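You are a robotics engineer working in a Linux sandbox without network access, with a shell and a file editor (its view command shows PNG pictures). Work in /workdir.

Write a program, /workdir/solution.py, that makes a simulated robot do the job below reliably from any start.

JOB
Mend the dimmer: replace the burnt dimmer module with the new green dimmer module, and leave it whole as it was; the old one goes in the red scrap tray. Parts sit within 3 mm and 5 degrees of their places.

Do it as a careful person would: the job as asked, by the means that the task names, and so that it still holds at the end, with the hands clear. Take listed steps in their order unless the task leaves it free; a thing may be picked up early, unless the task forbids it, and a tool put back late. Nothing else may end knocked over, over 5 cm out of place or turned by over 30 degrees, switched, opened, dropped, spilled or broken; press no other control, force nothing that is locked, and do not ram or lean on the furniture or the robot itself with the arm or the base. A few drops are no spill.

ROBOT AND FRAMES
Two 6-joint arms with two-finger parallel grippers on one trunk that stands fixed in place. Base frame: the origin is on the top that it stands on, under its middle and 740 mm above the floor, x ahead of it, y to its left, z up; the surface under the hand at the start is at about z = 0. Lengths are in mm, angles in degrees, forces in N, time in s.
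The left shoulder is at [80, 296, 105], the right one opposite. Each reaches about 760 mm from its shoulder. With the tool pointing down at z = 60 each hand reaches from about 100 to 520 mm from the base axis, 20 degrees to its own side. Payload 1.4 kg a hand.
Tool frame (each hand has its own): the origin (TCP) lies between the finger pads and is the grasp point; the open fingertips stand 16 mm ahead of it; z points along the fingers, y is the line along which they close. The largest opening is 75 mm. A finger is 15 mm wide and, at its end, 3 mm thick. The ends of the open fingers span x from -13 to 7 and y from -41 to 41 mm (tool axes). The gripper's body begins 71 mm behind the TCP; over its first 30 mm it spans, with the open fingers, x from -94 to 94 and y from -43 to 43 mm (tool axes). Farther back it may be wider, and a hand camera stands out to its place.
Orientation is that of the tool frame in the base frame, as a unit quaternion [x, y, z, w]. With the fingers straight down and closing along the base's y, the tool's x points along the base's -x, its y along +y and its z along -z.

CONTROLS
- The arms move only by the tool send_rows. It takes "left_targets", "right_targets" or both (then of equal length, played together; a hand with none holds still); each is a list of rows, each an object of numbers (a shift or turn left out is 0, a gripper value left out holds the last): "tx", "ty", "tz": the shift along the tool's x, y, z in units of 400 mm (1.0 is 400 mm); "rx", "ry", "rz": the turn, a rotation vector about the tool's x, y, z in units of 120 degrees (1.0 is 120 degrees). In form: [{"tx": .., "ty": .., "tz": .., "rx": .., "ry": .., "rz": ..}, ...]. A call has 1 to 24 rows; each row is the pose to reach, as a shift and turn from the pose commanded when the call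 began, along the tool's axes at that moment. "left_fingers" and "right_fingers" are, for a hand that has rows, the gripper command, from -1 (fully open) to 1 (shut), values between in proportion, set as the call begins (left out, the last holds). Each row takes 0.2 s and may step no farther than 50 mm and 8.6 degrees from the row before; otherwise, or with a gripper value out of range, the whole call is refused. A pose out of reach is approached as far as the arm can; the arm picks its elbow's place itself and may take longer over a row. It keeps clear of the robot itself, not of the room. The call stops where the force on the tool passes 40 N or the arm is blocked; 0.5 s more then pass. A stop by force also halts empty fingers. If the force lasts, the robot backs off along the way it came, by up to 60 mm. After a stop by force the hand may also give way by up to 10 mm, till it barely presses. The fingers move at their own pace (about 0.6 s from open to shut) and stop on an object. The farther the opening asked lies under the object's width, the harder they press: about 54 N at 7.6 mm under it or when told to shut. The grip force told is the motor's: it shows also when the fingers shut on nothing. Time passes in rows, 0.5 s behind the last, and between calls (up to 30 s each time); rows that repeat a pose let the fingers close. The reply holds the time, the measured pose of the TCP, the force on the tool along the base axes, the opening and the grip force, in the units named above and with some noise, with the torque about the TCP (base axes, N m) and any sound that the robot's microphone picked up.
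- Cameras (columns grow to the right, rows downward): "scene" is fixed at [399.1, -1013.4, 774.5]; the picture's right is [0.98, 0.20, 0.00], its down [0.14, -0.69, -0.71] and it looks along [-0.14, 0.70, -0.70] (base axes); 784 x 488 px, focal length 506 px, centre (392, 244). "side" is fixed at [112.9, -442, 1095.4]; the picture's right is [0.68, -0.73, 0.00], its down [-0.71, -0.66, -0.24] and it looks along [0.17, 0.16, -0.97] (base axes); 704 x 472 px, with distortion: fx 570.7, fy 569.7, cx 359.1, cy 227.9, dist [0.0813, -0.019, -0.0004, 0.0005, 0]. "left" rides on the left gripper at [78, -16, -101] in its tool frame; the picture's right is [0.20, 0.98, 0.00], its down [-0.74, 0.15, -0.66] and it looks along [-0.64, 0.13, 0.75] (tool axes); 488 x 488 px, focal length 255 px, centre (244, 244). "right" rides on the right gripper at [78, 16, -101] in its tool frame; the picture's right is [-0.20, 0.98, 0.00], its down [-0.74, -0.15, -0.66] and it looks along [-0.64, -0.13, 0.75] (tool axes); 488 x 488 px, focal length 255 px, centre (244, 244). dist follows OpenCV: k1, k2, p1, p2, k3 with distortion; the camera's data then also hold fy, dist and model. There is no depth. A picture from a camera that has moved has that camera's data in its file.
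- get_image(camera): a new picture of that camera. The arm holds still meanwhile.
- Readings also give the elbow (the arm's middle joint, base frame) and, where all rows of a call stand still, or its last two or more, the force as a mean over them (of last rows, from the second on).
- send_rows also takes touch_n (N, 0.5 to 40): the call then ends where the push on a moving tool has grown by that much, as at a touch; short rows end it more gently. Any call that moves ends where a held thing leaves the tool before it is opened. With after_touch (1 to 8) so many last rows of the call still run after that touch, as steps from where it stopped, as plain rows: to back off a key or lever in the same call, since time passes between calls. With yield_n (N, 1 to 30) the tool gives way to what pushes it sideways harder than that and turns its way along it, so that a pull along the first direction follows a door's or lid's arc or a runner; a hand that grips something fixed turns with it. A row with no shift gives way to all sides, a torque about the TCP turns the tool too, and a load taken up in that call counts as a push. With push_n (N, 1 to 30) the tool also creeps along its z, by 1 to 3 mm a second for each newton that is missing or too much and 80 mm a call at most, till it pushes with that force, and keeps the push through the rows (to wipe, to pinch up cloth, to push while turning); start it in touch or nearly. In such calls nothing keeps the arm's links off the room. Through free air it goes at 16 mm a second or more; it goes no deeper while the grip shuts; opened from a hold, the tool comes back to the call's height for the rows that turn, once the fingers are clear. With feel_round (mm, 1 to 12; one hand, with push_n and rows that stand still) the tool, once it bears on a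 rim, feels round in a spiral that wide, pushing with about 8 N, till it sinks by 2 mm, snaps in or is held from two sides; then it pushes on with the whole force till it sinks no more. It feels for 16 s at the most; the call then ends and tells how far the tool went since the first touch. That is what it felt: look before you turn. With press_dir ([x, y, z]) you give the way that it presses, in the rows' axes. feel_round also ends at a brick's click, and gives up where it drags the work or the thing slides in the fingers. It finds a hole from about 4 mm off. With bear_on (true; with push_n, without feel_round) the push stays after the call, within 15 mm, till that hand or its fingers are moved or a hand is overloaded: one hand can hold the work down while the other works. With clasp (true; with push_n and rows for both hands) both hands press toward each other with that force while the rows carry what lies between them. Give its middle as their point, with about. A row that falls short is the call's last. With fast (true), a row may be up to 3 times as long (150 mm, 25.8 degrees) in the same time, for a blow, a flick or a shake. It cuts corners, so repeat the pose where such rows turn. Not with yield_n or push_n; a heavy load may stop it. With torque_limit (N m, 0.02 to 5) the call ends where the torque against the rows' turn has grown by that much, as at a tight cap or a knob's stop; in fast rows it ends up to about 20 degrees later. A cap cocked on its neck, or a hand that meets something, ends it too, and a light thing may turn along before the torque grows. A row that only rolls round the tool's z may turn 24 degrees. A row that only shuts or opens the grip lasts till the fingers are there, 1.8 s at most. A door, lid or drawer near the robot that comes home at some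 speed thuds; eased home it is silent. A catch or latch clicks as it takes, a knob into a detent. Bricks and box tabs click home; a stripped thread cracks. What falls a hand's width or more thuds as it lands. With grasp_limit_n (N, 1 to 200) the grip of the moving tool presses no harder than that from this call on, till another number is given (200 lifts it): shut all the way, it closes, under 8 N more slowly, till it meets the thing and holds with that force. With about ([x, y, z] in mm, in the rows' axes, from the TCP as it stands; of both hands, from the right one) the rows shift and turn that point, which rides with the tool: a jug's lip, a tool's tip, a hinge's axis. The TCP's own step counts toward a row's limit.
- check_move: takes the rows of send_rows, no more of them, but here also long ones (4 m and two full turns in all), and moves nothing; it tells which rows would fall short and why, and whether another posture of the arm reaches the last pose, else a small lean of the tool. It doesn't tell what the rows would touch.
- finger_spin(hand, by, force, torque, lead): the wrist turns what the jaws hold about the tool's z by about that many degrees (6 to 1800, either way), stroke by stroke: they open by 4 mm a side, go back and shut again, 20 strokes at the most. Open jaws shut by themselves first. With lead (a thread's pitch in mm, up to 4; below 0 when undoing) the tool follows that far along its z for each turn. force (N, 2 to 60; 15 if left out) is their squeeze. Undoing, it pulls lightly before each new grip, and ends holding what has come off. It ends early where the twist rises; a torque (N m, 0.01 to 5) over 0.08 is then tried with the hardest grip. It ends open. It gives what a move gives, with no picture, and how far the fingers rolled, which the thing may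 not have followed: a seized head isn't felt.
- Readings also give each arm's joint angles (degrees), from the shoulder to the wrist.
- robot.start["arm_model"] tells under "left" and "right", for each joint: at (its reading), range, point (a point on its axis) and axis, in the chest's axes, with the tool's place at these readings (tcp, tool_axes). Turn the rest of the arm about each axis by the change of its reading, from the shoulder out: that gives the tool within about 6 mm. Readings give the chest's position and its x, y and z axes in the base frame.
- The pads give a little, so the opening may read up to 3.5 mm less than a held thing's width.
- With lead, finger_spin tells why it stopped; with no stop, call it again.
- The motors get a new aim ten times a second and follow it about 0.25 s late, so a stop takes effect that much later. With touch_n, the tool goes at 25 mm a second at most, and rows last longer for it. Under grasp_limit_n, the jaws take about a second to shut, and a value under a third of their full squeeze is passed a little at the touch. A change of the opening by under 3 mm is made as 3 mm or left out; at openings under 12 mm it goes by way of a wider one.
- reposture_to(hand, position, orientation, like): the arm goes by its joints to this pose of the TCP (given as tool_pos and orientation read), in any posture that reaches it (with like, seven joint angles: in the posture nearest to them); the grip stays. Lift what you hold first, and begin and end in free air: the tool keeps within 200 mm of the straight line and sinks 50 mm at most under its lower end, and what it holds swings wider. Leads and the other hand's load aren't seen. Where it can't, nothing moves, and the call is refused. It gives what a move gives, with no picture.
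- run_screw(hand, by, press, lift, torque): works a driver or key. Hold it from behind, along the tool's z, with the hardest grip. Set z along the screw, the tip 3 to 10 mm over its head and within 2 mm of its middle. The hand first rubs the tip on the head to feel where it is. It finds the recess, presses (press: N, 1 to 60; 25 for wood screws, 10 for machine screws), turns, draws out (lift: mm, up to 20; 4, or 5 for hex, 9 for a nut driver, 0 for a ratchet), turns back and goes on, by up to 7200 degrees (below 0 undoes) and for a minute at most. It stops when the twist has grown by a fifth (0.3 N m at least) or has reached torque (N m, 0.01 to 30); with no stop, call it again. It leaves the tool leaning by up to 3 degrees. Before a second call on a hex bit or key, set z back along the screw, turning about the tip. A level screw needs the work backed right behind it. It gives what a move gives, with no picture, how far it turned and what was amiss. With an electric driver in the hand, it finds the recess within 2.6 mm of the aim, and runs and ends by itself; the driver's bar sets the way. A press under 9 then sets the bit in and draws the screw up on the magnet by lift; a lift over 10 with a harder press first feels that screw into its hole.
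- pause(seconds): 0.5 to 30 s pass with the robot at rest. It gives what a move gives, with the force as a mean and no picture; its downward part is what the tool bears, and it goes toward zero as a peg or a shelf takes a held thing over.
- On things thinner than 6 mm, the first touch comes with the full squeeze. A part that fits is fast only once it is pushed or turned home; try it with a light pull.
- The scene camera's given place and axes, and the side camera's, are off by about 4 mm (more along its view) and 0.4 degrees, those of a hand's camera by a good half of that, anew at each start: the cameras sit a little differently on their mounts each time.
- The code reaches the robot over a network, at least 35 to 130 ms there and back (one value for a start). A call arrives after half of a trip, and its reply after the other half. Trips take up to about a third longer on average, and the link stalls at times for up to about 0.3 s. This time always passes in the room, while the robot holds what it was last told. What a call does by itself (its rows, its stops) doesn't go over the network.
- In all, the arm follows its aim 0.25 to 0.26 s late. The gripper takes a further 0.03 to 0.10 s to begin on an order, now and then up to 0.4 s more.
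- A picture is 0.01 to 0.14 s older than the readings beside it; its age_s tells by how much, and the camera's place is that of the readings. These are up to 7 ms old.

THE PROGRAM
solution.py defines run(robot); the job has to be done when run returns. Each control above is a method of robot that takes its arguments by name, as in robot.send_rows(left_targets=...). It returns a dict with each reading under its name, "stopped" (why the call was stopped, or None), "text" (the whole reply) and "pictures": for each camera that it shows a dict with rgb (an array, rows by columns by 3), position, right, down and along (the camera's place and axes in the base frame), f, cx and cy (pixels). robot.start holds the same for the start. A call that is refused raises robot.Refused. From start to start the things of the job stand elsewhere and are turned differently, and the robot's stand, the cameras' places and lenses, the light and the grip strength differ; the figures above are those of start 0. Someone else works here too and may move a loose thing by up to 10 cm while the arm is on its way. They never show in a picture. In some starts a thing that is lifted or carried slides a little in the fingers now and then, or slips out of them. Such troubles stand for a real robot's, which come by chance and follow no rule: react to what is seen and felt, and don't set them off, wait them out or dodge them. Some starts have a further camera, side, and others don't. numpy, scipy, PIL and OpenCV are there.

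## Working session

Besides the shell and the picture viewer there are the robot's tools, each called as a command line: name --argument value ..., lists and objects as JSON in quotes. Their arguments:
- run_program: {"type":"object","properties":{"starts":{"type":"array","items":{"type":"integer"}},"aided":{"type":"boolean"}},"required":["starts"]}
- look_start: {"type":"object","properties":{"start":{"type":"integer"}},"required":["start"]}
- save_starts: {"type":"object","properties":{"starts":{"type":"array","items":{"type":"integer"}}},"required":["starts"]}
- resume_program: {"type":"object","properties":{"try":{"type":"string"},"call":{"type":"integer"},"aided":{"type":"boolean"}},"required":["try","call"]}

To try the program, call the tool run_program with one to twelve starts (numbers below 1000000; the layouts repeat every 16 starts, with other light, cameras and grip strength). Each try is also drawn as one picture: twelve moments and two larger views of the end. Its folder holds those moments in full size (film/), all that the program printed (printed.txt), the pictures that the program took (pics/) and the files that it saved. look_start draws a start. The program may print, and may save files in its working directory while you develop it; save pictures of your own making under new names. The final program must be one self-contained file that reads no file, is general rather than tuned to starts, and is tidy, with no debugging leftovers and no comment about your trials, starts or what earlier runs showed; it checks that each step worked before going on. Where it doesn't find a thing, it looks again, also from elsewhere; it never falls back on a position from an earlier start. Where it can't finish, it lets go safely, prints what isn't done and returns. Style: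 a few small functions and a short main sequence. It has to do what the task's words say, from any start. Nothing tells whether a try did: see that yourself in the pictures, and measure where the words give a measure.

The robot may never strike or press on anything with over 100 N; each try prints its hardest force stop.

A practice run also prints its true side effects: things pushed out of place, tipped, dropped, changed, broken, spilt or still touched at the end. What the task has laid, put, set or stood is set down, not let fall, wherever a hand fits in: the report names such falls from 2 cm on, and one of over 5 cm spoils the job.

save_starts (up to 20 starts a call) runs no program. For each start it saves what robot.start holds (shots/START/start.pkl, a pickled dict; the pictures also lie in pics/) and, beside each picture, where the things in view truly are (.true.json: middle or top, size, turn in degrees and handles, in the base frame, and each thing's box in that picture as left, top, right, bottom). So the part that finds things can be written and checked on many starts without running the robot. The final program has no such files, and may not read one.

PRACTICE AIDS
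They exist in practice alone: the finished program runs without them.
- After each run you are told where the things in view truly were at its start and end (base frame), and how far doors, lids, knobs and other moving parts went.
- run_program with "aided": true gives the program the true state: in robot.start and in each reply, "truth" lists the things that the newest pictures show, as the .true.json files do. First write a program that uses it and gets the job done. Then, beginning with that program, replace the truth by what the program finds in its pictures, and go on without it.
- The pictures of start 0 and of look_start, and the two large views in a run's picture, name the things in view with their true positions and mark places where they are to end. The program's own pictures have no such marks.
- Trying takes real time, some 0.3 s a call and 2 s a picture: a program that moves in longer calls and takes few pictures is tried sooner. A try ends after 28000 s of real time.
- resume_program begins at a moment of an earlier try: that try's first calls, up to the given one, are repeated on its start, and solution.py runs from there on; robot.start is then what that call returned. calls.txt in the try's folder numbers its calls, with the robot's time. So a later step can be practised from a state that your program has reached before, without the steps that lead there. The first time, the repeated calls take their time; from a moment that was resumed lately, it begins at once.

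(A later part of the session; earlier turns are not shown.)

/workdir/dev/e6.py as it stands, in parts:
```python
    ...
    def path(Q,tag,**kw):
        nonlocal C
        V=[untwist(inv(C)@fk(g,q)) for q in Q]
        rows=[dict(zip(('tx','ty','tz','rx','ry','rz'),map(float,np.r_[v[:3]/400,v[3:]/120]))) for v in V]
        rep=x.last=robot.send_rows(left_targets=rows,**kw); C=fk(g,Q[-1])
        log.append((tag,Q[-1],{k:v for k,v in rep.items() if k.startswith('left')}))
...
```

```bash
cd /workdir; ls; ls dev runs; cat dev/xlib.py; cat dev/kin0.py
```

```text
dev
pics
runs
shots
solution.py
start0
v
dev:
e1.py
e2.py
e3.py
e4.py
e5.py
e6.py
e7.py
e8.py
fit0.py
kin0.py
mont.py
pk.py
t1.py
t2.py
t3.py
t4.py
t5.py
xlib.py

runs:
002_start8
003_start8
005_start12
006_start12
007_start12
008_start6
009_start5
010_start12
011_start12
012_start12
013_start5
import numpy as np, cv2, pickle
from scipy.spatial.transform import Rotation as Rot
np.set_printoptions(precision=2, suppress=True, linewidth=160)

def down(yaw):
    return Rot.from_euler('z', yaw, degrees=True).as_matrix() @ np.diag([-1., 1, -1])

class X:
    def __init__(s, robot):
        s.r = robot; s.last = robot.start; s.log = []
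    def pose(s, h):
        return np.array(s.last[h+'_tool_pos'], float), Rot.from_quat(s.last[h+'_orientation']).as_matrix()
    def keep(s, rep, h, tag=''):
        s.last = rep
        p, R = s.pose(h)
        print(tag, 't', rep['clock'], 'p', p, 'eul', Rot.from_matrix(R @ np.diag([-1., 1, -1])).as_euler('xyz', degrees=True), 'F', rep[h+'_force'], 'w', rep[h+'_gripper_width'], rep[h+'_gripper_force'], 'stop', rep['stopped'], list(rep.get('pictures', {})))
        extra = [l for l in rep['text'].split('\n') if not l.startswith(('left', 'right', 'clock', 'chest'))]
        if extra: print('    ', extra)
        return rep
    def rel(s, h, dp, dr=(0, 0, 0), step=30, n=None, fingers=None, hold=0, tag='', **kw):
        p, R = s.pose(h)
        t = R.T @ np.array(dp, float); w = R.T @ np.array(dr, float)
        n = n or int(max(1, np.ceil(np.linalg.norm(t)/step), np.ceil(np.linalg.norm(w)/7)))
        rows = [dict(zip(('tx', 'ty', 'tz', 'rx', 'ry', 'rz'), map(float, np.r_[t/400, w/120]*k/n))) for k in range(1, n+1)]
        rows += [rows[-1]]*hold
        a = {h+'_targets': rows}
        if fingers is not None: a[h+'_fingers'] = fingers
        return s.keep(s.r.send_rows(**a, **kw), h, tag)
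    def go(s, h, P, Rt=None, it=1, **kw):
        for i in range(it):
            p, R = s.pose(h)
            dr = np.zeros(3) if Rt is None else np.degrees(Rot.from_matrix(Rt @ R.T).as_rotvec())
            rep = s.rel(h, np.array(P)-p, dr, **kw)
        return rep
    def pic(s, cam, name):
        rep = s.r.get_image(camera=cam)
        s.last = {**s.last, **rep}
        pickle.dump(s.last, open(name+'.pkl', 'wb'))
        return rep
    def truth(s):
        t = s.last.get('truth')
        t = t['things'] if isinstance(t, dict) else t
        for a in t:
            if 'dimmer' in a['name']: print('      ', a['name'], a.get('centre'), a.get('size'), a.get('yaw'), a.get('tilt'), a.get('foot_top_z'))

def see(x,h,name,E,S,W,span=50):
    p=x.pic(h,name)['pictures'][h]; C=cam_pose(p)
    T,V,_,_,e,w=track(p,E,S,inv(C)@W,span); print('   q',np.mean((w>0)&(abs(e)<1)).round(2),end='')
    D=C@T; P,R=x.pose(h)
    print('   tool in part', untwist(inv(D)@pose(R,P)@pose(np.diag([-1.,1,-1]))), 'part', untwist(D))
    return D
def goto(x,h,T,**k): return x.go(h,T[:3,3],T[:3,:3],**k)
def short(x):
    t = x.last.get('truth')
    print('      ', ' | '.join(f"{a['name'].replace('dimmer ','')} {np.array(a['centre'])} y{a['yaw']} t{a['tilt']}" for a in t if 'dimmer' in a['name'] and 'centre' in a))
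SHOULDER={'left':np.array([60.,300,105]),'right':np.array([60.,-300,105])}
def rz(a): return Rot.from_euler('z',a,degrees=True).as_matrix()
def lean(az,tilt,spin): return rz(az)@Rot.from_euler('y',tilt,degrees=True).as_matrix()@rz(spin)@np.diag([-1.,1,-1])
def ik(h,T):
    R,p=T[:3,:3],T[:3,3]; W=p-R@[44,0,166.3]; d=W-SHOULDER[h]
    az=np.arctan2(d[1],d[0]); u=np.array([np.cos(az),np.sin(az),0]); Z=np.array([0,0,1.]); n=np.cross(Z,u)
    psi=np.arctan2(R[:,2]@u,R[2,2])%(2*np.pi); side=np.arcsin(R[:,2]@n)
    k=np.sin(psi)*u+np.cos(psi)*Z; x0=np.cos(psi)*u-np.sin(psi)*Z
    roll=np.arctan2(np.cross(x0,R[:,0])@R[:,2],x0@R[:,0])
    S=SHOULDER[h]+20*u; P=W-74*k; r,z=(P-S)@u,(P-S)[2]; L=np.hypot(r,z)
    c=(L*L-264**2-252.25**2)/(2*264*252.25); bend=np.arccos(np.clip(c,-1,1))
    q2=np.arctan2(r,z)-np.arctan2(252.25*np.sin(bend),264+252.25*np.cos(bend))
    E=S+264*(np.sin(q2)*u+np.cos(q2)*Z)
    q=np.degrees([az,q2,bend,psi-q2-bend,side,roll])+[0,0,13.76,-13.76,0,0]
    return q,L,(S,E,P,W,W-62*x0)
def hand_balls(h,w):
    s=1 if h=='right' else -1; B=[]
    for y in (-1,1):
        B+=[(-3,y*(w/2+1),11,6),(-8,y*(w/2+2),-5,11),(-8,y*(w/2+5),-25,13),(-28,y*(w/2+5),-25,13),(-8,y*(w/2+10),-50,17),(-38,y*(w/2+10),-50,17),(-70,y*(w/2+10),-55,17)]
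        B+=[(x,y*max(28,w/2+14),-78,20) for x in (-12,-44,-76)]
    B+=[(-44,0,z,34) for z in (-90,-125,-160)]+[(84,16*s,-106,20),(50,11*s,-112,10),(20,7*s,-118,10)]
    return np.array(B,float)
def balls(h,T,w):
    B=hand_balls(h,w); B[:,:3]=apply(T,B[:,:3]); q,L,(S,E,P,W,M)=ik(h,T)
    A=[np.r_[S+(E-S)*t,42] for t in np.linspace(0,1,6)]+[np.r_[E+(P-E)*t,42] for t in np.linspace(.2,1,5)]+[np.r_[M,35]]
    return np.vstack([B,A])
def gap(A,B): return (np.linalg.norm(A[:,None,:3]-B[None,:,:3],axis=2)-A[:,None,3]-B[None,:,3]).min()
def slack(h,T):
    q,L,_=ik(h,T)
    return min(88-abs(q[3]),88-abs(q[4]),118-abs(q[5]),q[1]+88,118-q[1],175-q[2],(516-L)/2)
KP=np.array([80,80,80,10,10,10.])
def fk(h,q):
    a,q2,q4,q5,side,roll=np.radians(q); u=np.array([np.cos(a),np.sin(a),0]); Z=np.array([0,0,1.]); n=np.cross(Z,u)
    d=lambda t:np.sin(t)*u+np.cos(t)*Z; psi=q2+q4+q5
    W=SHOULDER[h]+20*u+264*d(q2)+252.25*d(q2+q4-np.radians(13.76))+74*d(psi)
    z=np.cos(side)*d(psi)+np.sin(side)*n; x0=d(psi+np.pi/2); x=np.cos(roll)*x0+np.sin(roll)*np.cross(z,x0)
    R=np.c_[x,np.cross(z,x),z]
    return pose(R,W+R@[44,0,166.3])
def jac(h,q):
    T=fk(h,q); J=[]
    for v in np.eye(6)*1e-3:
        U=fk(h,q+v); J.append(np.r_[(U[:3,3]-T[:3,3])/1000,Rot.from_matrix(U[:3,:3]@T[:3,:3].T).as_rotvec()]/np.radians(1e-3))
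    return np.array(J).T
def state(x,h):
    P,R=x.pose(h); q=ik(h,pose(R,P))[0]; W=np.r_[x.last[h+'_force'],x.last[h+'_torque']]
    return q,W,q-np.degrees(jac(h,q).T@W/KP)
def nudge(x,h,dq,n=4,hold=3,tag='',**kw):
    q,W,qc=state(x,h); C=inv(fk(h,qc))
    V=[untwist(C@fk(h,qc+dq*k/n)) for k in range(1,n+1)]
    rows=[dict(zip(('tx','ty','tz','rx','ry','rz'),map(float,np.r_[v[:3]/400,v[3:]/120]))) for v in V]
    return x.keep(x.r.send_rows(**{h+'_targets':rows+rows[-1:]*hold},**kw),h,tag)
def press(x,h,F,tip=(-3,0,16),gain=1):
    q,W,qc=state(x,h); r=x.pose(h)[1]@np.array(tip)/1000
    return nudge(x,h,-gain*np.degrees(jac(h,q).T@(np.r_[F,np.cross(r,F)]-W)/KP),tag='press')
```

```bash
cd /workdir; cat dev/fit0.py; cat dev/pk.py; cat dev/mont.py
```

```text
import numpy as np, cv2
from scipy.spatial.transform import Rotation as Rot
def pose(R=np.eye(3), p=(0,0,0)):
    T=np.eye(4); T[:3,:3]=R; T[:3,3]=p; return T
def flat(x,y,yaw,z=0): return pose(Rot.from_euler('z',yaw,degrees=True).as_matrix(),(x,y,z))
inv=np.linalg.inv
def apply(T,P): return P@T[:3,:3].T+T[:3,3]
def twist(v): return pose(Rot.from_rotvec(v[3:],degrees=True).as_matrix(),v[:3])
def untwist(T): return np.r_[T[:3,3],Rot.from_matrix(T[:3,:3]).as_rotvec(degrees=True)]
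def cam_pose(p):
    R=Rot.from_matrix(np.c_[p['right'],p['down'],p['along']]).as_matrix()
    return pose(R,p['position'])
def project(p,Pc): return Pc[...,:2]/Pc[...,2:]*p['f']+np.array([p['cx'],p['cy']])-0.5
BRIGHT=np.array([.5,.35,.15]); TAN=np.array([.7,.3,-1.]); GREEN=np.array([-.3,1,-.7]); BLUE=np.array([-.5,-.5,1.])
def seg(a,b,out,ch,step=2.,kind=0):
    a,b=np.array(a,float),np.array(b,float); n=max(2,int(np.linalg.norm(b-a)/step))
    s=(np.arange(n)+.5)/n; t=(b-a)/np.linalg.norm(b-a)
    return np.c_[a+s[:,None]*(b-a),np.tile(np.r_[t,out,ch,kind],(n,1))]
def rect(a,b,z,ch,m=1.5,c=(0,0),step=2.):
    E=[seg((-a+m,s*b,z),(a-m,s*b,z),(0,s,0),ch,step) for s in (-1,1)]+[seg((s*a,-b+m,z),(s*a,b-m,z),(s,0,0),ch,step) for s in (-1,1)]
    E=np.vstack(E); E[:,:2]+=c; return E
def ring(r,z,ch,c=(0,0),n=None):
    n=n or max(10,int(r*3)); a=np.arange(n)*2*np.pi/n; o=np.c_[np.cos(a),np.sin(a),0*a]
    return np.c_[o*r+[*c,z],-o[:,1],o[:,0],0*a,o,np.tile(np.r_[ch,0],(n,1))]
def box(a,b,z0,z1,c=(0,0)):
    return np.array([[1,0,0,a+c[0]],[-1,0,0,a-c[0]],[0,1,0,b+c[1]],[0,-1,0,b-c[1]],[0,0,1,z1],[0,0,-1,-z0]],float)
def cyl(r,z0,z1):
    a=np.arange(16)*np.pi/8
    return np.vstack([np.c_[np.cos(a),np.sin(a),0*a,0*a+r*.98],[0,0,1,z1],[0,0,-1,-z0]])
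def hidden(P,eye,solids,shrink=.3):
    H=np.zeros(len(P),bool)
    for S in solids:
        f0=P@S[:,:3].T-S[:,3]+shrink; d=(eye-P)@S[:,:3].T
        t=-f0/np.where(abs(d)<1e-9,1e-9,d)
        lo=np.where(d<0,t,0).max(1).clip(0); hi=np.where(d>=0,t,1).min(1)
        H|=lo<hi
    return H
def measure(p,img,E,T,r):
    Pc=apply(T,E[:,:3]); uv=project(p,Pc)
    t=project(p,apply(T,E[:,:3]+.1*E[:,3:6]))-uv; o=project(p,apply(T,E[:,:3]+.1*E[:,6:9]))-uv
    n=np.c_[-t[:,1],t[:,0]]; n/=np.linalg.norm(n,axis=1)[:,None]; n*=np.where((n*o).sum(1)<0,-1,1)[:,None]
    s=np.arange(-r-1.5,r+1.51,.5); G=(uv[:,None]+s[None,:,None]*n[:,None]).astype('f4')
    prof=(cv2.remap(img,G[...,0],G[...,1],cv2.INTER_CUBIC,borderMode=cv2.BORDER_REPLICATE)*E[:,None,9:12]).sum(2)
    g=np.where(E[:,12:]==0,prof[:,1:-5]*0+(prof[:,1:-5]-prof[:,5:-1]),(prof[:,3:-3]-.5*(prof[:,:-6]+prof[:,6:])))
    s=s[3:-3]; k=np.argmax(g*np.exp(-.5*(s/r)**2),1); i=np.arange(len(E))
    for _ in range(2):
        k=k.clip(1,len(s)-2); k=k+np.argmax(np.c_[g[i,k-1],g[i,k],g[i,k+1]],1)-1
    ok=(k>0)&(k<len(s)-1); k=k.clip(1,len(s)-2)
    a,b,c=g[i,k-1],g[i,k],g[i,k+1]
    d=s[k]+.25*((a-c)/np.minimum(a-2*b+c,-1e-6)).clip(-1,1)
    ok&=(b>5)&(uv>4).all(1)&(uv<np.array(img.shape[1::-1])-5).all(1)
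    return uv,n,d,ok*np.minimum(b/20,1).clip(0)
def fit(p,E,solids,T,ranges=(14,10,6,4,3,2,2),sig=(20,20,20,6,6,6)):
    img=cv2.GaussianBlur(p['rgb'].astype('f4'),(0,0),.6); T0=T
    for r in ranges:
        V=E[~hidden(E[:,:3],inv(T)[:3,3],solids)]
        if r>3: V=V[V[:,12]==0]
        uv,n,d,w=measure(p,img,V,T,r); tgt=uv+n*d[:,None]
        for it in range(4):
            res=lambda T:((project(p,apply(T,V[:,:3]))-tgt)*n).sum(1)
            e=res(T); J=np.array([(res(T@twist(v))-e)/1e-3 for v in np.eye(6)*1e-3]).T
            W=w/(1+(e/(max(.4,r/3/(1+it))))**2)**2
            Pm=np.diag(1/np.array(sig,float)**2)
            T=T@twist(-np.linalg.solve(J.T@(J*W[:,None])+Pm,J.T@(W*e)+Pm@untwist(inv(T0)@T)))
    return T,V,tgt,n,e,w
def draw(p,V,T,tgt=None,w=None,sc=4,im=None):
    if im is None: im=cv2.resize(p['rgb'][:,:,::-1],None,fx=sc,fy=sc,interpolation=cv2.INTER_CUBIC)
    uv=project(p,apply(T,V[:,:3]))
    for i,q in enumerate(uv):
        cv2.circle(im,tuple(np.int32((q+.5)*sc)),1,(0,0,255),-1)
        if tgt is not None and w[i]>0: cv2.circle(im,tuple(np.int32((tgt[i]+.5)*sc)),1,(0,255,0),-1)
    return im
def closed0():
    E=np.vstack([rect(52.5,29.5,33,BRIGHT),ring(15.5,52,TAN)]+[seg((s*73,-22,8),(s*73,22,8),(s,0,0),BRIGHT) for s in (-1,1)]+[seg((s*54,t*29.5,8),(s*66,t*29.5,8),(0,t,0),BRIGHT) for s in (-1,1) for t in (-1,1)])
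    return E,[box(52.5,29.5,8,33),cyl(16,34,52)]
def coarse(p,E,solids,T,span=50,turns=(-6,-3,0,3,6)):
    img=cv2.GaussianBlur(p['rgb'].astype('f4'),(0,0),1.8)
    gx=cv2.Sobel(img,-1,1,0)/8; gy=cv2.Sobel(img,-1,0,1)/8
    pad=span+2; gx,gy=[cv2.copyMakeBorder(g,pad,pad,pad,pad,cv2.BORDER_CONSTANT) for g in (gx,gy)]
    best=(-1,T); H,W=img.shape[:2]
    for a in turns:
        Ta=T@flat(0,0,a); V=E[~hidden(E[:,:3],inv(Ta)[:3,3],solids)&(E[:,12]==0)][::2]
        uv,n,_,_=measure(p,img,V,Ta,1); S=0
        for q,m,ch in zip(np.round(uv).astype(int),n,V[:,9:12]):
            if not(0<=q[0]<W and 0<=q[1]<H): continue
            sl=np.s_[q[1]+pad-span:q[1]+pad+span+1:2,q[0]+pad-span:q[0]+pad+span+1:2]
            a_,b_=gx[sl]@ch,gy[sl]@ch
            g=-(a_*m[0]+b_*m[1]); t=abs(a_*m[1]-b_*m[0])
            S=S+(g-t).clip(0)/(4+abs(g))
        i,j=np.unravel_index(S.argmax(),S.shape)
        if S.max()>best[0]:
            c=Ta[:3,3]; c2=c+np.r_[2*j-span,2*i-span,0]*c[2]/p['f']
            r=np.cross(c,c2)/np.linalg.norm(c)/np.linalg.norm(c2)
            best=(S.max(),pose(Rot.from_rotvec(r).as_matrix())@Ta)
    return best[1]
COOL=np.array([0,.2,.8]); WARM=np.array([1.,0,-.8])
def closed0():
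    E=[rect(52.5,29.5,33,COOL),ring(15.5,52,TAN),ring(16,34,TAN)]
    for s in (-1,1):
        E+=[seg((s*73,-22,8),(s*73,22,8),(s,0,0),BRIGHT),seg((-66,s*29.5,0),(66,s*29.5,0),(0,s,0),WARM,4),seg((s*73,-22,0),(s*73,22,0),(s,0,0),WARM,4),ring(2,8,-BRIGHT,(s*63,0))]
        E+=[seg((s*54,t*29.5,8),(s*66,t*29.5,8),(0,t,0),BRIGHT) for t in (-1,1)]
    return np.vstack(E),[box(52.5,29.5,8,33),cyl(16,34,52),box(73,29.5,0,8)]
def track(p,E,S,T,span=50):
    if span: T=coarse(p,E,S,T,span)
    return fit(p,E,S,T,ranges=(6,5,4,3,2,2),sig=(10,10,10,2,2,2))
def rectify(p,T,z,a,b,sc=8):
    X,Y=np.meshgrid(np.arange(-a*sc,a*sc+1)/sc,np.arange(b*sc,-b*sc-1,-1)/sc)
    uv=project(p,apply(T,np.dstack([X,Y,X*0+z]))).astype('f4')
    im=cv2.remap(np.ascontiguousarray(p['rgb'][:,:,::-1]),uv[...,0],uv[...,1],cv2.INTER_CUBIC)
    for x in range(-a//10*10+10,a,10):
        for y in range(-b//10*10+10,b,10): cv2.drawMarker(im,(int((x+a)*sc),int((b-y)*sc)),(0,0,255),cv2.MARKER_CROSS,7)
    return im
def noknob0():
    E,S=closed0(); E=E[np.hypot(E[:,0],E[:,1])>17]
    return np.vstack([E,ring(4,33,-BRIGHT)]),[S[0],S[2],cyl(3,33,43)]
def open0():
    E=[rect(29,19,20.5,-BRIGHT),rect(29,19,12,-BRIGHT)]
    for s in (-1,1):
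        E+=[seg((s*73,-22,8),(s*73,22,8),(s,0,0),BRIGHT),seg((-66,s*29.5,8),(66,s*29.5,8),(0,s,0),BRIGHT),ring(2,8,-BRIGHT,(s*63,0)),ring(3,12,-BRIGHT,(s*41,0))]
    return np.vstack(E),[box(29,19,5,20.5),box(50,27,8,12),box(73,29.5,0,8)]
import sys, cv2, numpy as np, pickle, os
# pk.py dir cols scale crop(x0,y0,x1,y1) names...
d, cols, sc, crop = sys.argv[1], int(sys.argv[2]), float(sys.argv[3]), [int(a) for a in sys.argv[4].split(',')]
ims=[]
for n in sys.argv[5:]:
    P=pickle.load(open(f'{d}/{n}.pkl','rb'))['pictures']; p=list(P.values())[0]
    im=p['rgb'][crop[1]:crop[3],crop[0]:crop[2],::-1]
    im=cv2.resize(im,None,fx=sc,fy=sc,interpolation=cv2.INTER_CUBIC)
    cv2.putText(im,n,(5,18),0,.6,(0,255,255),2); ims.append(im)
while len(ims)%cols: ims.append(np.zeros_like(ims[0]))
cv2.imwrite('v/m.png',np.vstack([np.hstack(ims[i:i+cols]) for i in range(0,len(ims),cols)]))
import sys, cv2, numpy as np, glob, os
# usage: mont.py out cols scale files...
out, cols, sc = sys.argv[1], int(sys.argv[2]), float(sys.argv[3])
ims=[]
for f in sys.argv[4:]:
    im=cv2.imread(f)
    im=cv2.resize(im,None,fx=sc*488/im.shape[0],fy=sc*488/im.shape[0],interpolation=cv2.INTER_CUBIC)
    cv2.putText(im,os.path.basename(f)[:-4],(5,18),0,.6,(0,255,255),2); ims.append(im)
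W=max(i.shape[1] for i in ims);H=max(i.shape[0] for i in ims)
ims=[cv2.copyMakeBorder(i,0,H-i.shape[0],0,W-i.shape[1],0) for i in ims]
while len(ims)%cols: ims.append(np.zeros_like(ims[0]))
cv2.imwrite(out,np.vstack([np.hstack(ims[i:i+cols]) for i in range(0,len(ims),cols)]))
```

View /workdir/start0/pics/000_scene.png

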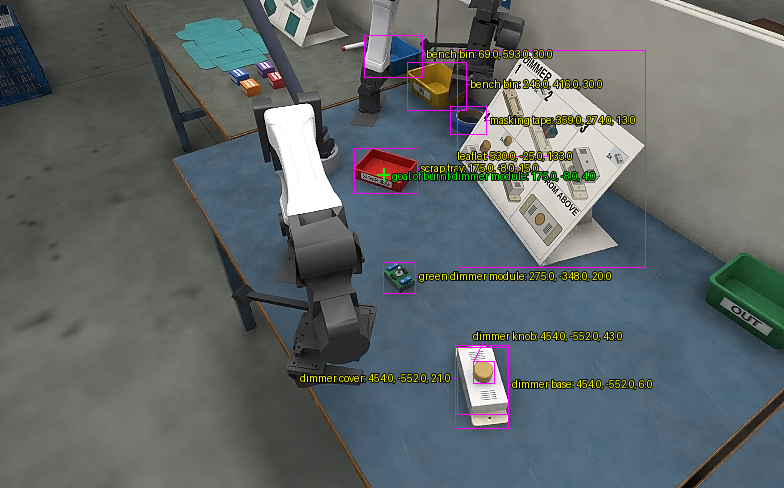

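```bash
cd /workdir; cat dev/e5.py; echo ------; cat dev/e6.py; echo -----; cat dev/e7.py; ls runs/010_start12 runs/011_start12 runs/012_start12; cat shots/12/pics/*scene.true.json | head -150
```

```text
def run(robot):
    x = X(robot); h = 'right'; g='left'
    P,R=x.pose(g)
    rep=x.rel(g,[0,0,0],hold=15,push_n=25,bear_on=True,press_dir=list(R.T@[0,0,-1]))
    x.pic(g,'d0');short(x)
    x.keep(robot.pause(seconds=1),g)
    for i in range(9):
        x.rel(h,[0,0,8],step=4,hold=2); print('         L',x.last['left_tool_pos'],x.last['left_force']); x.pic(h,f'd1{i}'); short(x)
    x.pic(g,'d2');x.pic('scene','d3')
------
def run(robot):
    x = X(robot); g='left'
    P,R=x.pose(g); C=pose(R,P); log=[]
    def path(Q,tag,**kw):
        nonlocal C
        V=[untwist(inv(C)@fk(g,q)) for q in Q]
        rows=[dict(zip(('tx','ty','tz','rx','ry','rz'),map(float,np.r_[v[:3]/400,v[3:]/120]))) for v in V]
        rep=x.last=robot.send_rows(left_targets=rows,**kw); C=fk(g,Q[-1])
        log.append((tag,Q[-1],{k:v for k,v in rep.items() if k.startswith('left')}))
    q0=ik(g,C)[0]; q=ik(g,pose(down(-20),(290,100,60)))[0]
    path(np.linspace(q0,q,12)[1:],'go')
    for s,n in ((1,8),(-1,14),(1,14)):
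        for i in range(n):
            q=q+s*np.array([.12,.12,-.12,.3,.3,.3]); path([q],'ramp')
    rng=np.random.default_rng(0); qb=q
    for i in range(12):
        q=qb+rng.normal(size=6)*.3; path([q],'rand')
    A=np.array([.6,.8,.8,1.5,1.5,1.5])
    for i in range(12):
        q=qb+rng.normal(size=6)*.3; path([q+A*a for a in (1,-.85,.7,-.55,.4,-.25,.1,0)],'dith')
    pickle.dump(log,open('log.pkl','wb'))
-----
def pull(x,h,name,n=12):
    for i in range(n):
        r=x.rel(h,[0,0,6],step=3,hold=2); x.pic(h,f'{name}{i}'); short(x)
        if 'pop' in r['text'] or (i>2 and abs(r[h+'_force'][2])<3): break
def run(robot):
    x = X(robot); h = 'right'; g='left'
    E,S=noknob0(); W=flat(313,-82,148)
    G=lambda z,s=0:pose(down(180),(s,0,z))
    D=see(x,h,'c4',E,S,W)
    goto(x,h,D@G(60),it=2)
    D=see(x,h,'c5',E,S,D,10)
    goto(x,h,D@G(32),it=2,step=8)
    x.rel(h,[0,0,0],fingers=1,hold=3)
    x.pic(h,'c6');short(x)
    pull(x,h,'p')
    x.rel(h,[0,0,10]); x.pic(h,'d1'); x.pic(g,'d1l')
    x.rel(h,[0,0,20]); x.pic(h,'d2'); x.pic(g,'d3')
    K=pose(p=(-110,-110,0))
    goto(x,h,D@G(100,-40)); goto(x,h,K@D@G(100)); goto(x,h,K@D@G(27),it=2,step=8); x.pic(h,'d4')
    x.rel(h,[0,0,0],fingers=-1,hold=3); x.rel(h,[0,0,40]); x.pic(h,'d5'); x.rel(h,[0,0,40]);x.pic(h,'d6')
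    goto(x,h,D@G(100),it=1); x.pic(h,'d7');
    goto(x,h,D@G(70),it=1); x.pic(h,'d8'); x.pic(g,'d9'); short(x)
runs/010_start12:
c1.pkl
c2.pkl
c3.pkl
c3b.pkl
c4.pkl
c5.pkl
c6.pkl
calls.txt
d10.pkl
d11.pkl
d12.pkl
d13.pkl
d14.pkl
d2.pkl
d3.pkl
d4.pkl
d5.pkl
d6.pkl
d7.pkl
film
film.png
pics
printed.txt
solution.py

runs/011_start12:
c4.pkl
c5.pkl
c6.pkl
calls.txt
d1.pkl
d1l.pkl
d2.pkl
d3.pkl
d4.pkl
d5.pkl
d6.pkl
d7.pkl
d8.pkl
d9.pkl
film
film.png
p0.pkl
p1.pkl
p2.pkl
p3.pkl
pics
printed.txt
solution.py

runs/012_start12:
c4.pkl
c5.pkl
c6.pkl
c7.pkl
calls.txt
d1.pkl
d1l.pkl
d2.pkl
d2l.pkl
d3.pkl
d3l.pkl
d4.pkl
d4l.pkl
film
film.png
p0.pkl
p1.pkl
p2.pkl
p3.pkl
pics
printed.txt
solution.py
{"time_s": 0.0, "things": [{"name": "dimmer base", "centre": [313.0, -82.0, 6.0], "size": [146.0, 59.0, 12.0], "yaw": -32.0, "tilt": 0, "foot_top_z": [0.0, 12.0], "box": [363, 266, 451, 311]}, {"name": "green dimmer module", "centre": [258.0, -452.0, 20.0], "size": [58.0, 38.0, 39.0], "yaw": -61.0, "tilt": 0, "foot_top_z": [0.0, 39.0], "box": [570, 407, 617, 442]}, {"name": "dimmer cover", "centre": [313.0, -82.0, 21.0], "size": [105.0, 59.0, 25.0], "yaw": -32.0, "tilt": 0, "foot_top_z": [8.0, 33.0], "box": [373, 258, 442, 305]}, {"name": "dimmer knob", "centre": [313.0, -82.0, 43.0], "size": [32.0, 32.0, 18.0], "yaw": -32.0, "tilt": 0, "foot_top_z": [34.0, 52.0], "box": [398, 262, 417, 282]}, {"name": "red scrap tray", "top": [344.0, 306.0, 4.0], "size": [116.0, 86.0], "yaw": -51.0}, {"name": "scrap tray", "centre": [344.0, 306.0, 15.0], "size": [130.0, 100.0, 30.0], "yaw": -51.0, "tilt": 0, "foot_top_z": [0.0, 30.0], "box": [229, 171, 300, 213]}, {"name": "masking tape", "centre": [698.0, 290.0, 13.0], "size": [112.0, 112.0, 25.0], "yaw": -6.0, "tilt": 0, "foot_top_z": [0.0, 25.0], "box":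 [355, 109, 394, 142]}, {"name": "leaflet", "centre": [591.0, -30.0, 133.0], "size": [420.0, 193.0, 265.0], "yaw": -104.0, "tilt": 0, "foot_top_z": [0.0, 265.0], "box": [369, 38, 570, 268]}, {"name": "bench bin", "centre": [718.0, 470.0, 30.0], "size": [160.0, 120.0, 60.0], "yaw": -92.0, "tilt": 0, "foot_top_z": [0.0, 60.0], "box": [304, 65, 368, 120]}, {"name": "bench bin", "centre": [718.0, -530.0, 30.0], "size": [160.0, 120.0, 60.0], "yaw": -88.0, "tilt": 0, "foot_top_z": [0.0, 60.0], "box": [690, 214, 784, 305]}]}
```

```bash
cd /workdir; python dev/pk.py runs/011_start12 3 1.2 0,0,488,488 c4 c6 d1 d1l d7 d8; cp v/m.png v/m1.png; python dev/pk.py runs/012_start12 3 1.2 0,0,488,488 c7 d1 d1l d3 d3l d4; cp v/m.png v/m2.png
```

```text
(no output)
```

View /workdir/v/m1.png

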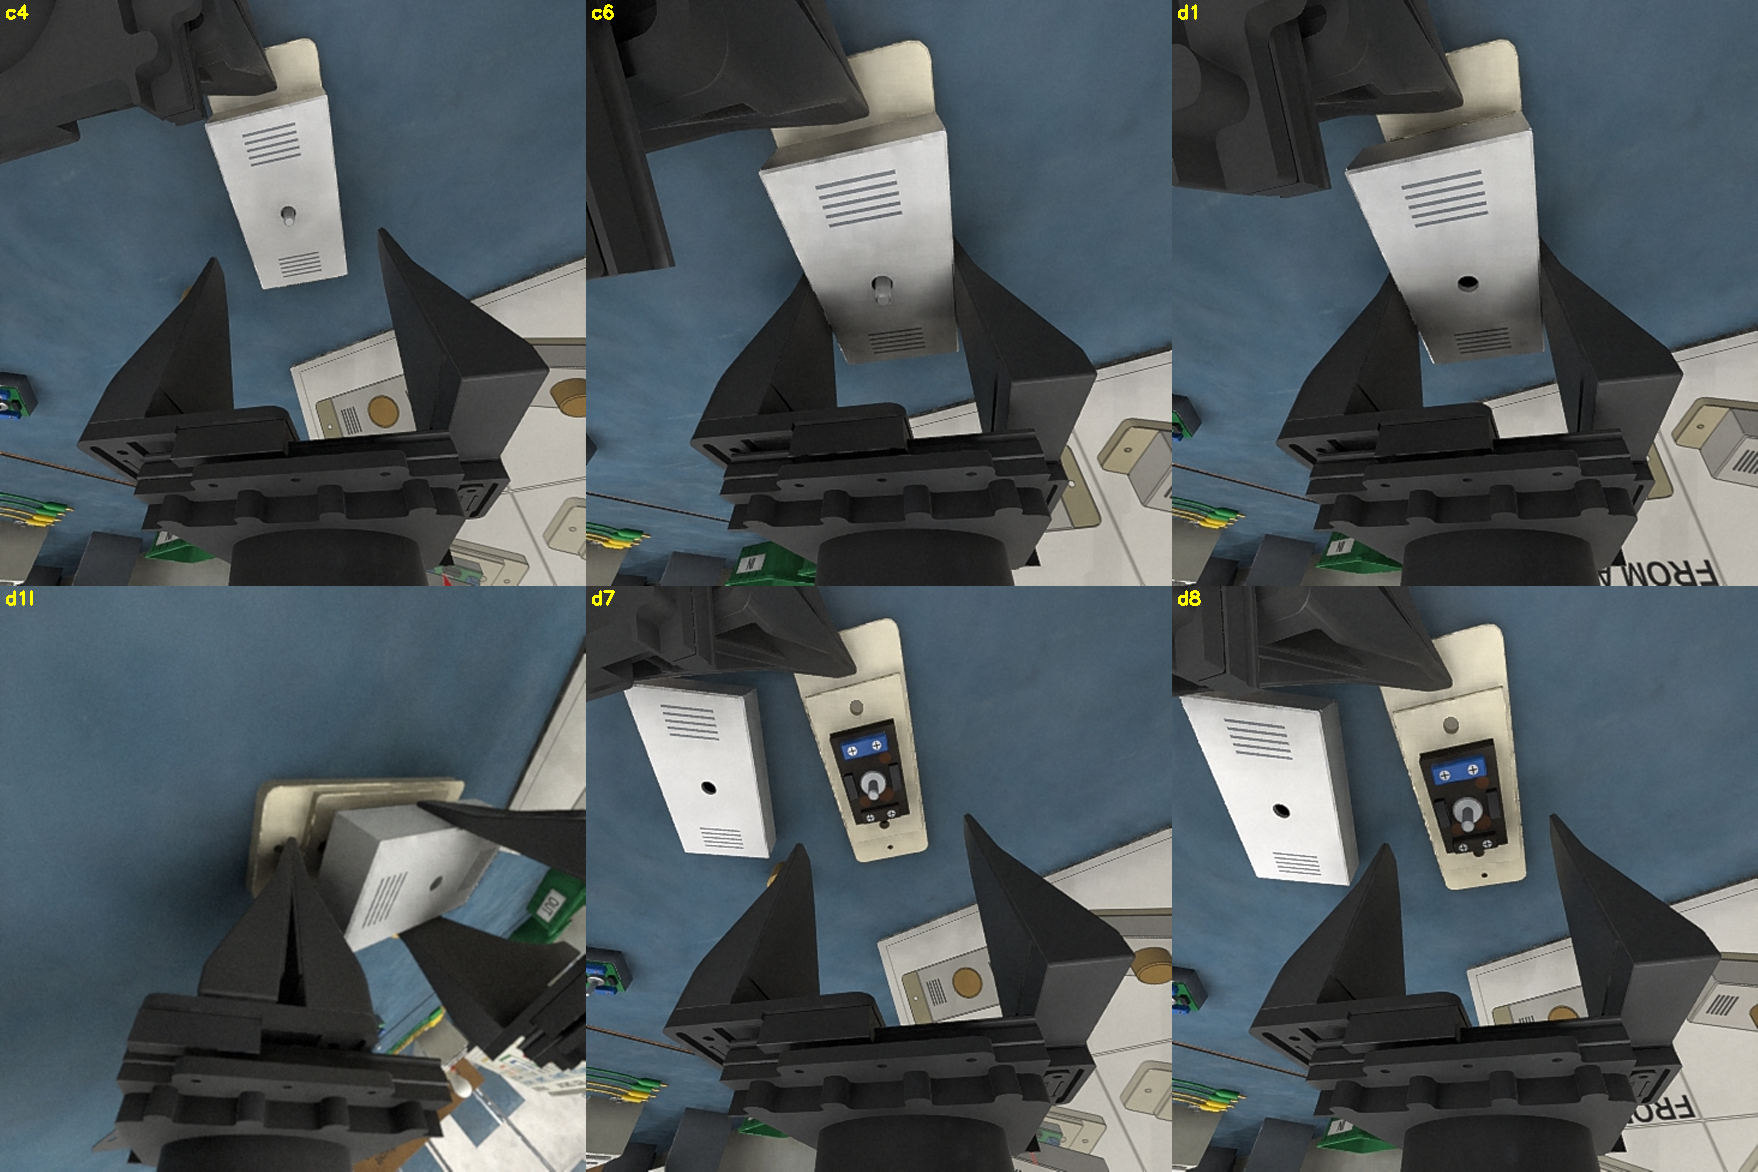

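View /workdir/v/m2.png

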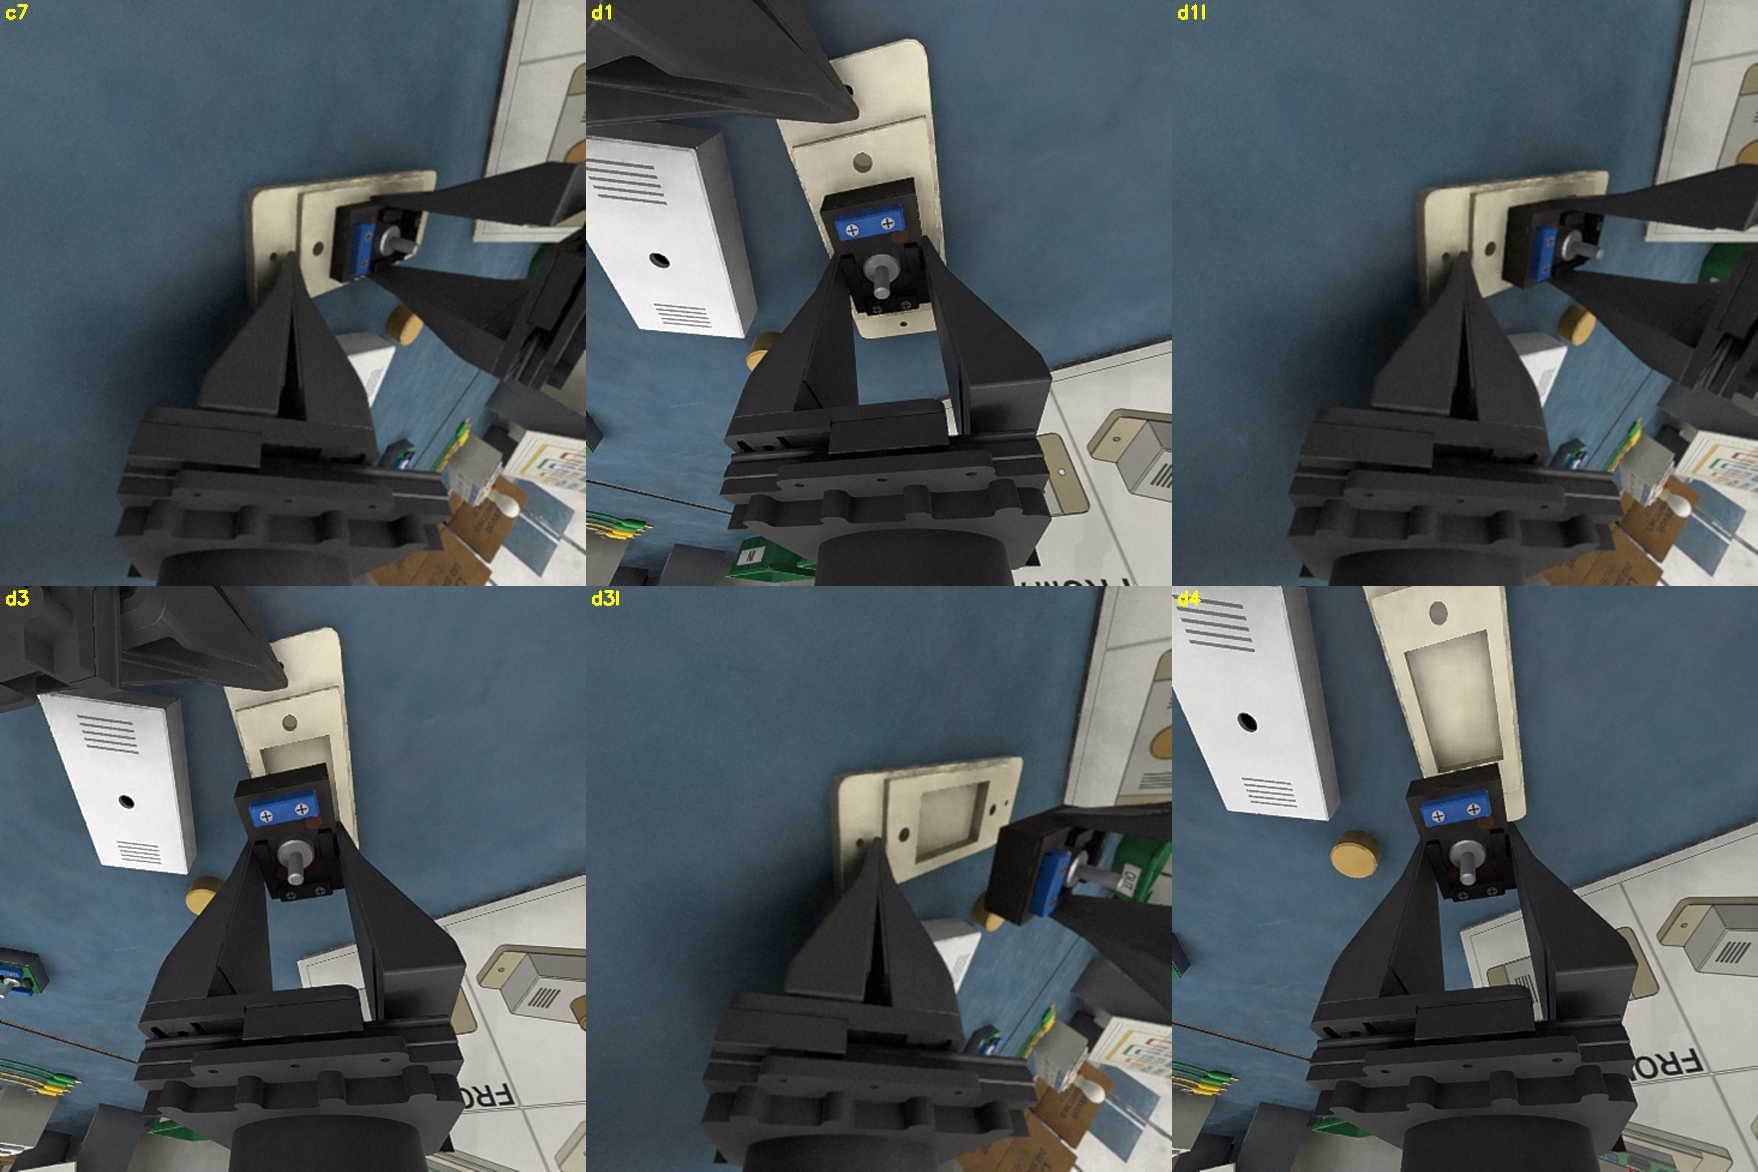

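```bash
cd /workdir; cat > dev/t6.py <<'EOF'
import sys,pickle; sys.path.insert(0,'dev')
exec(open('dev/xlib.py').read()); exec(open('dev/fit0.py').read()); exec(open('dev/kin0.py').read())
def load(f):
    d=pickle.load(open(f'runs/{f}.pkl','rb')); h,p=list(d['pictures'].items())[0]; return d,h,p
ims=[]
for f,crop in (('012_start12/d4',(170,0,330,200)),('012_start12/d3l',(190,130,370,270)),('012_start12/d3',(180,130,320,280)),('011_start12/d8',(150,20,310,270))):
    d,h,p=load(f); im=p['rgb'][crop[1]:crop[3],crop[0]:crop[2],::-1]; s=900/max(im.shape[:2])
    im=cv2.resize(im,None,fx=s,fy=s,interpolation=cv2.INTER_CUBIC); im=(255*(im/255.)**.7).astype('u1')
    ims.append(cv2.copyMakeBorder(im,0,900-im.shape[0],0,900-im.shape[1],0))
cv2.imwrite('v/m.png',np.vstack([np.hstack(ims[:2]),np.hstack(ims[2:])]))
EOF
python dev/t6.py
```

```text
(no output)
```

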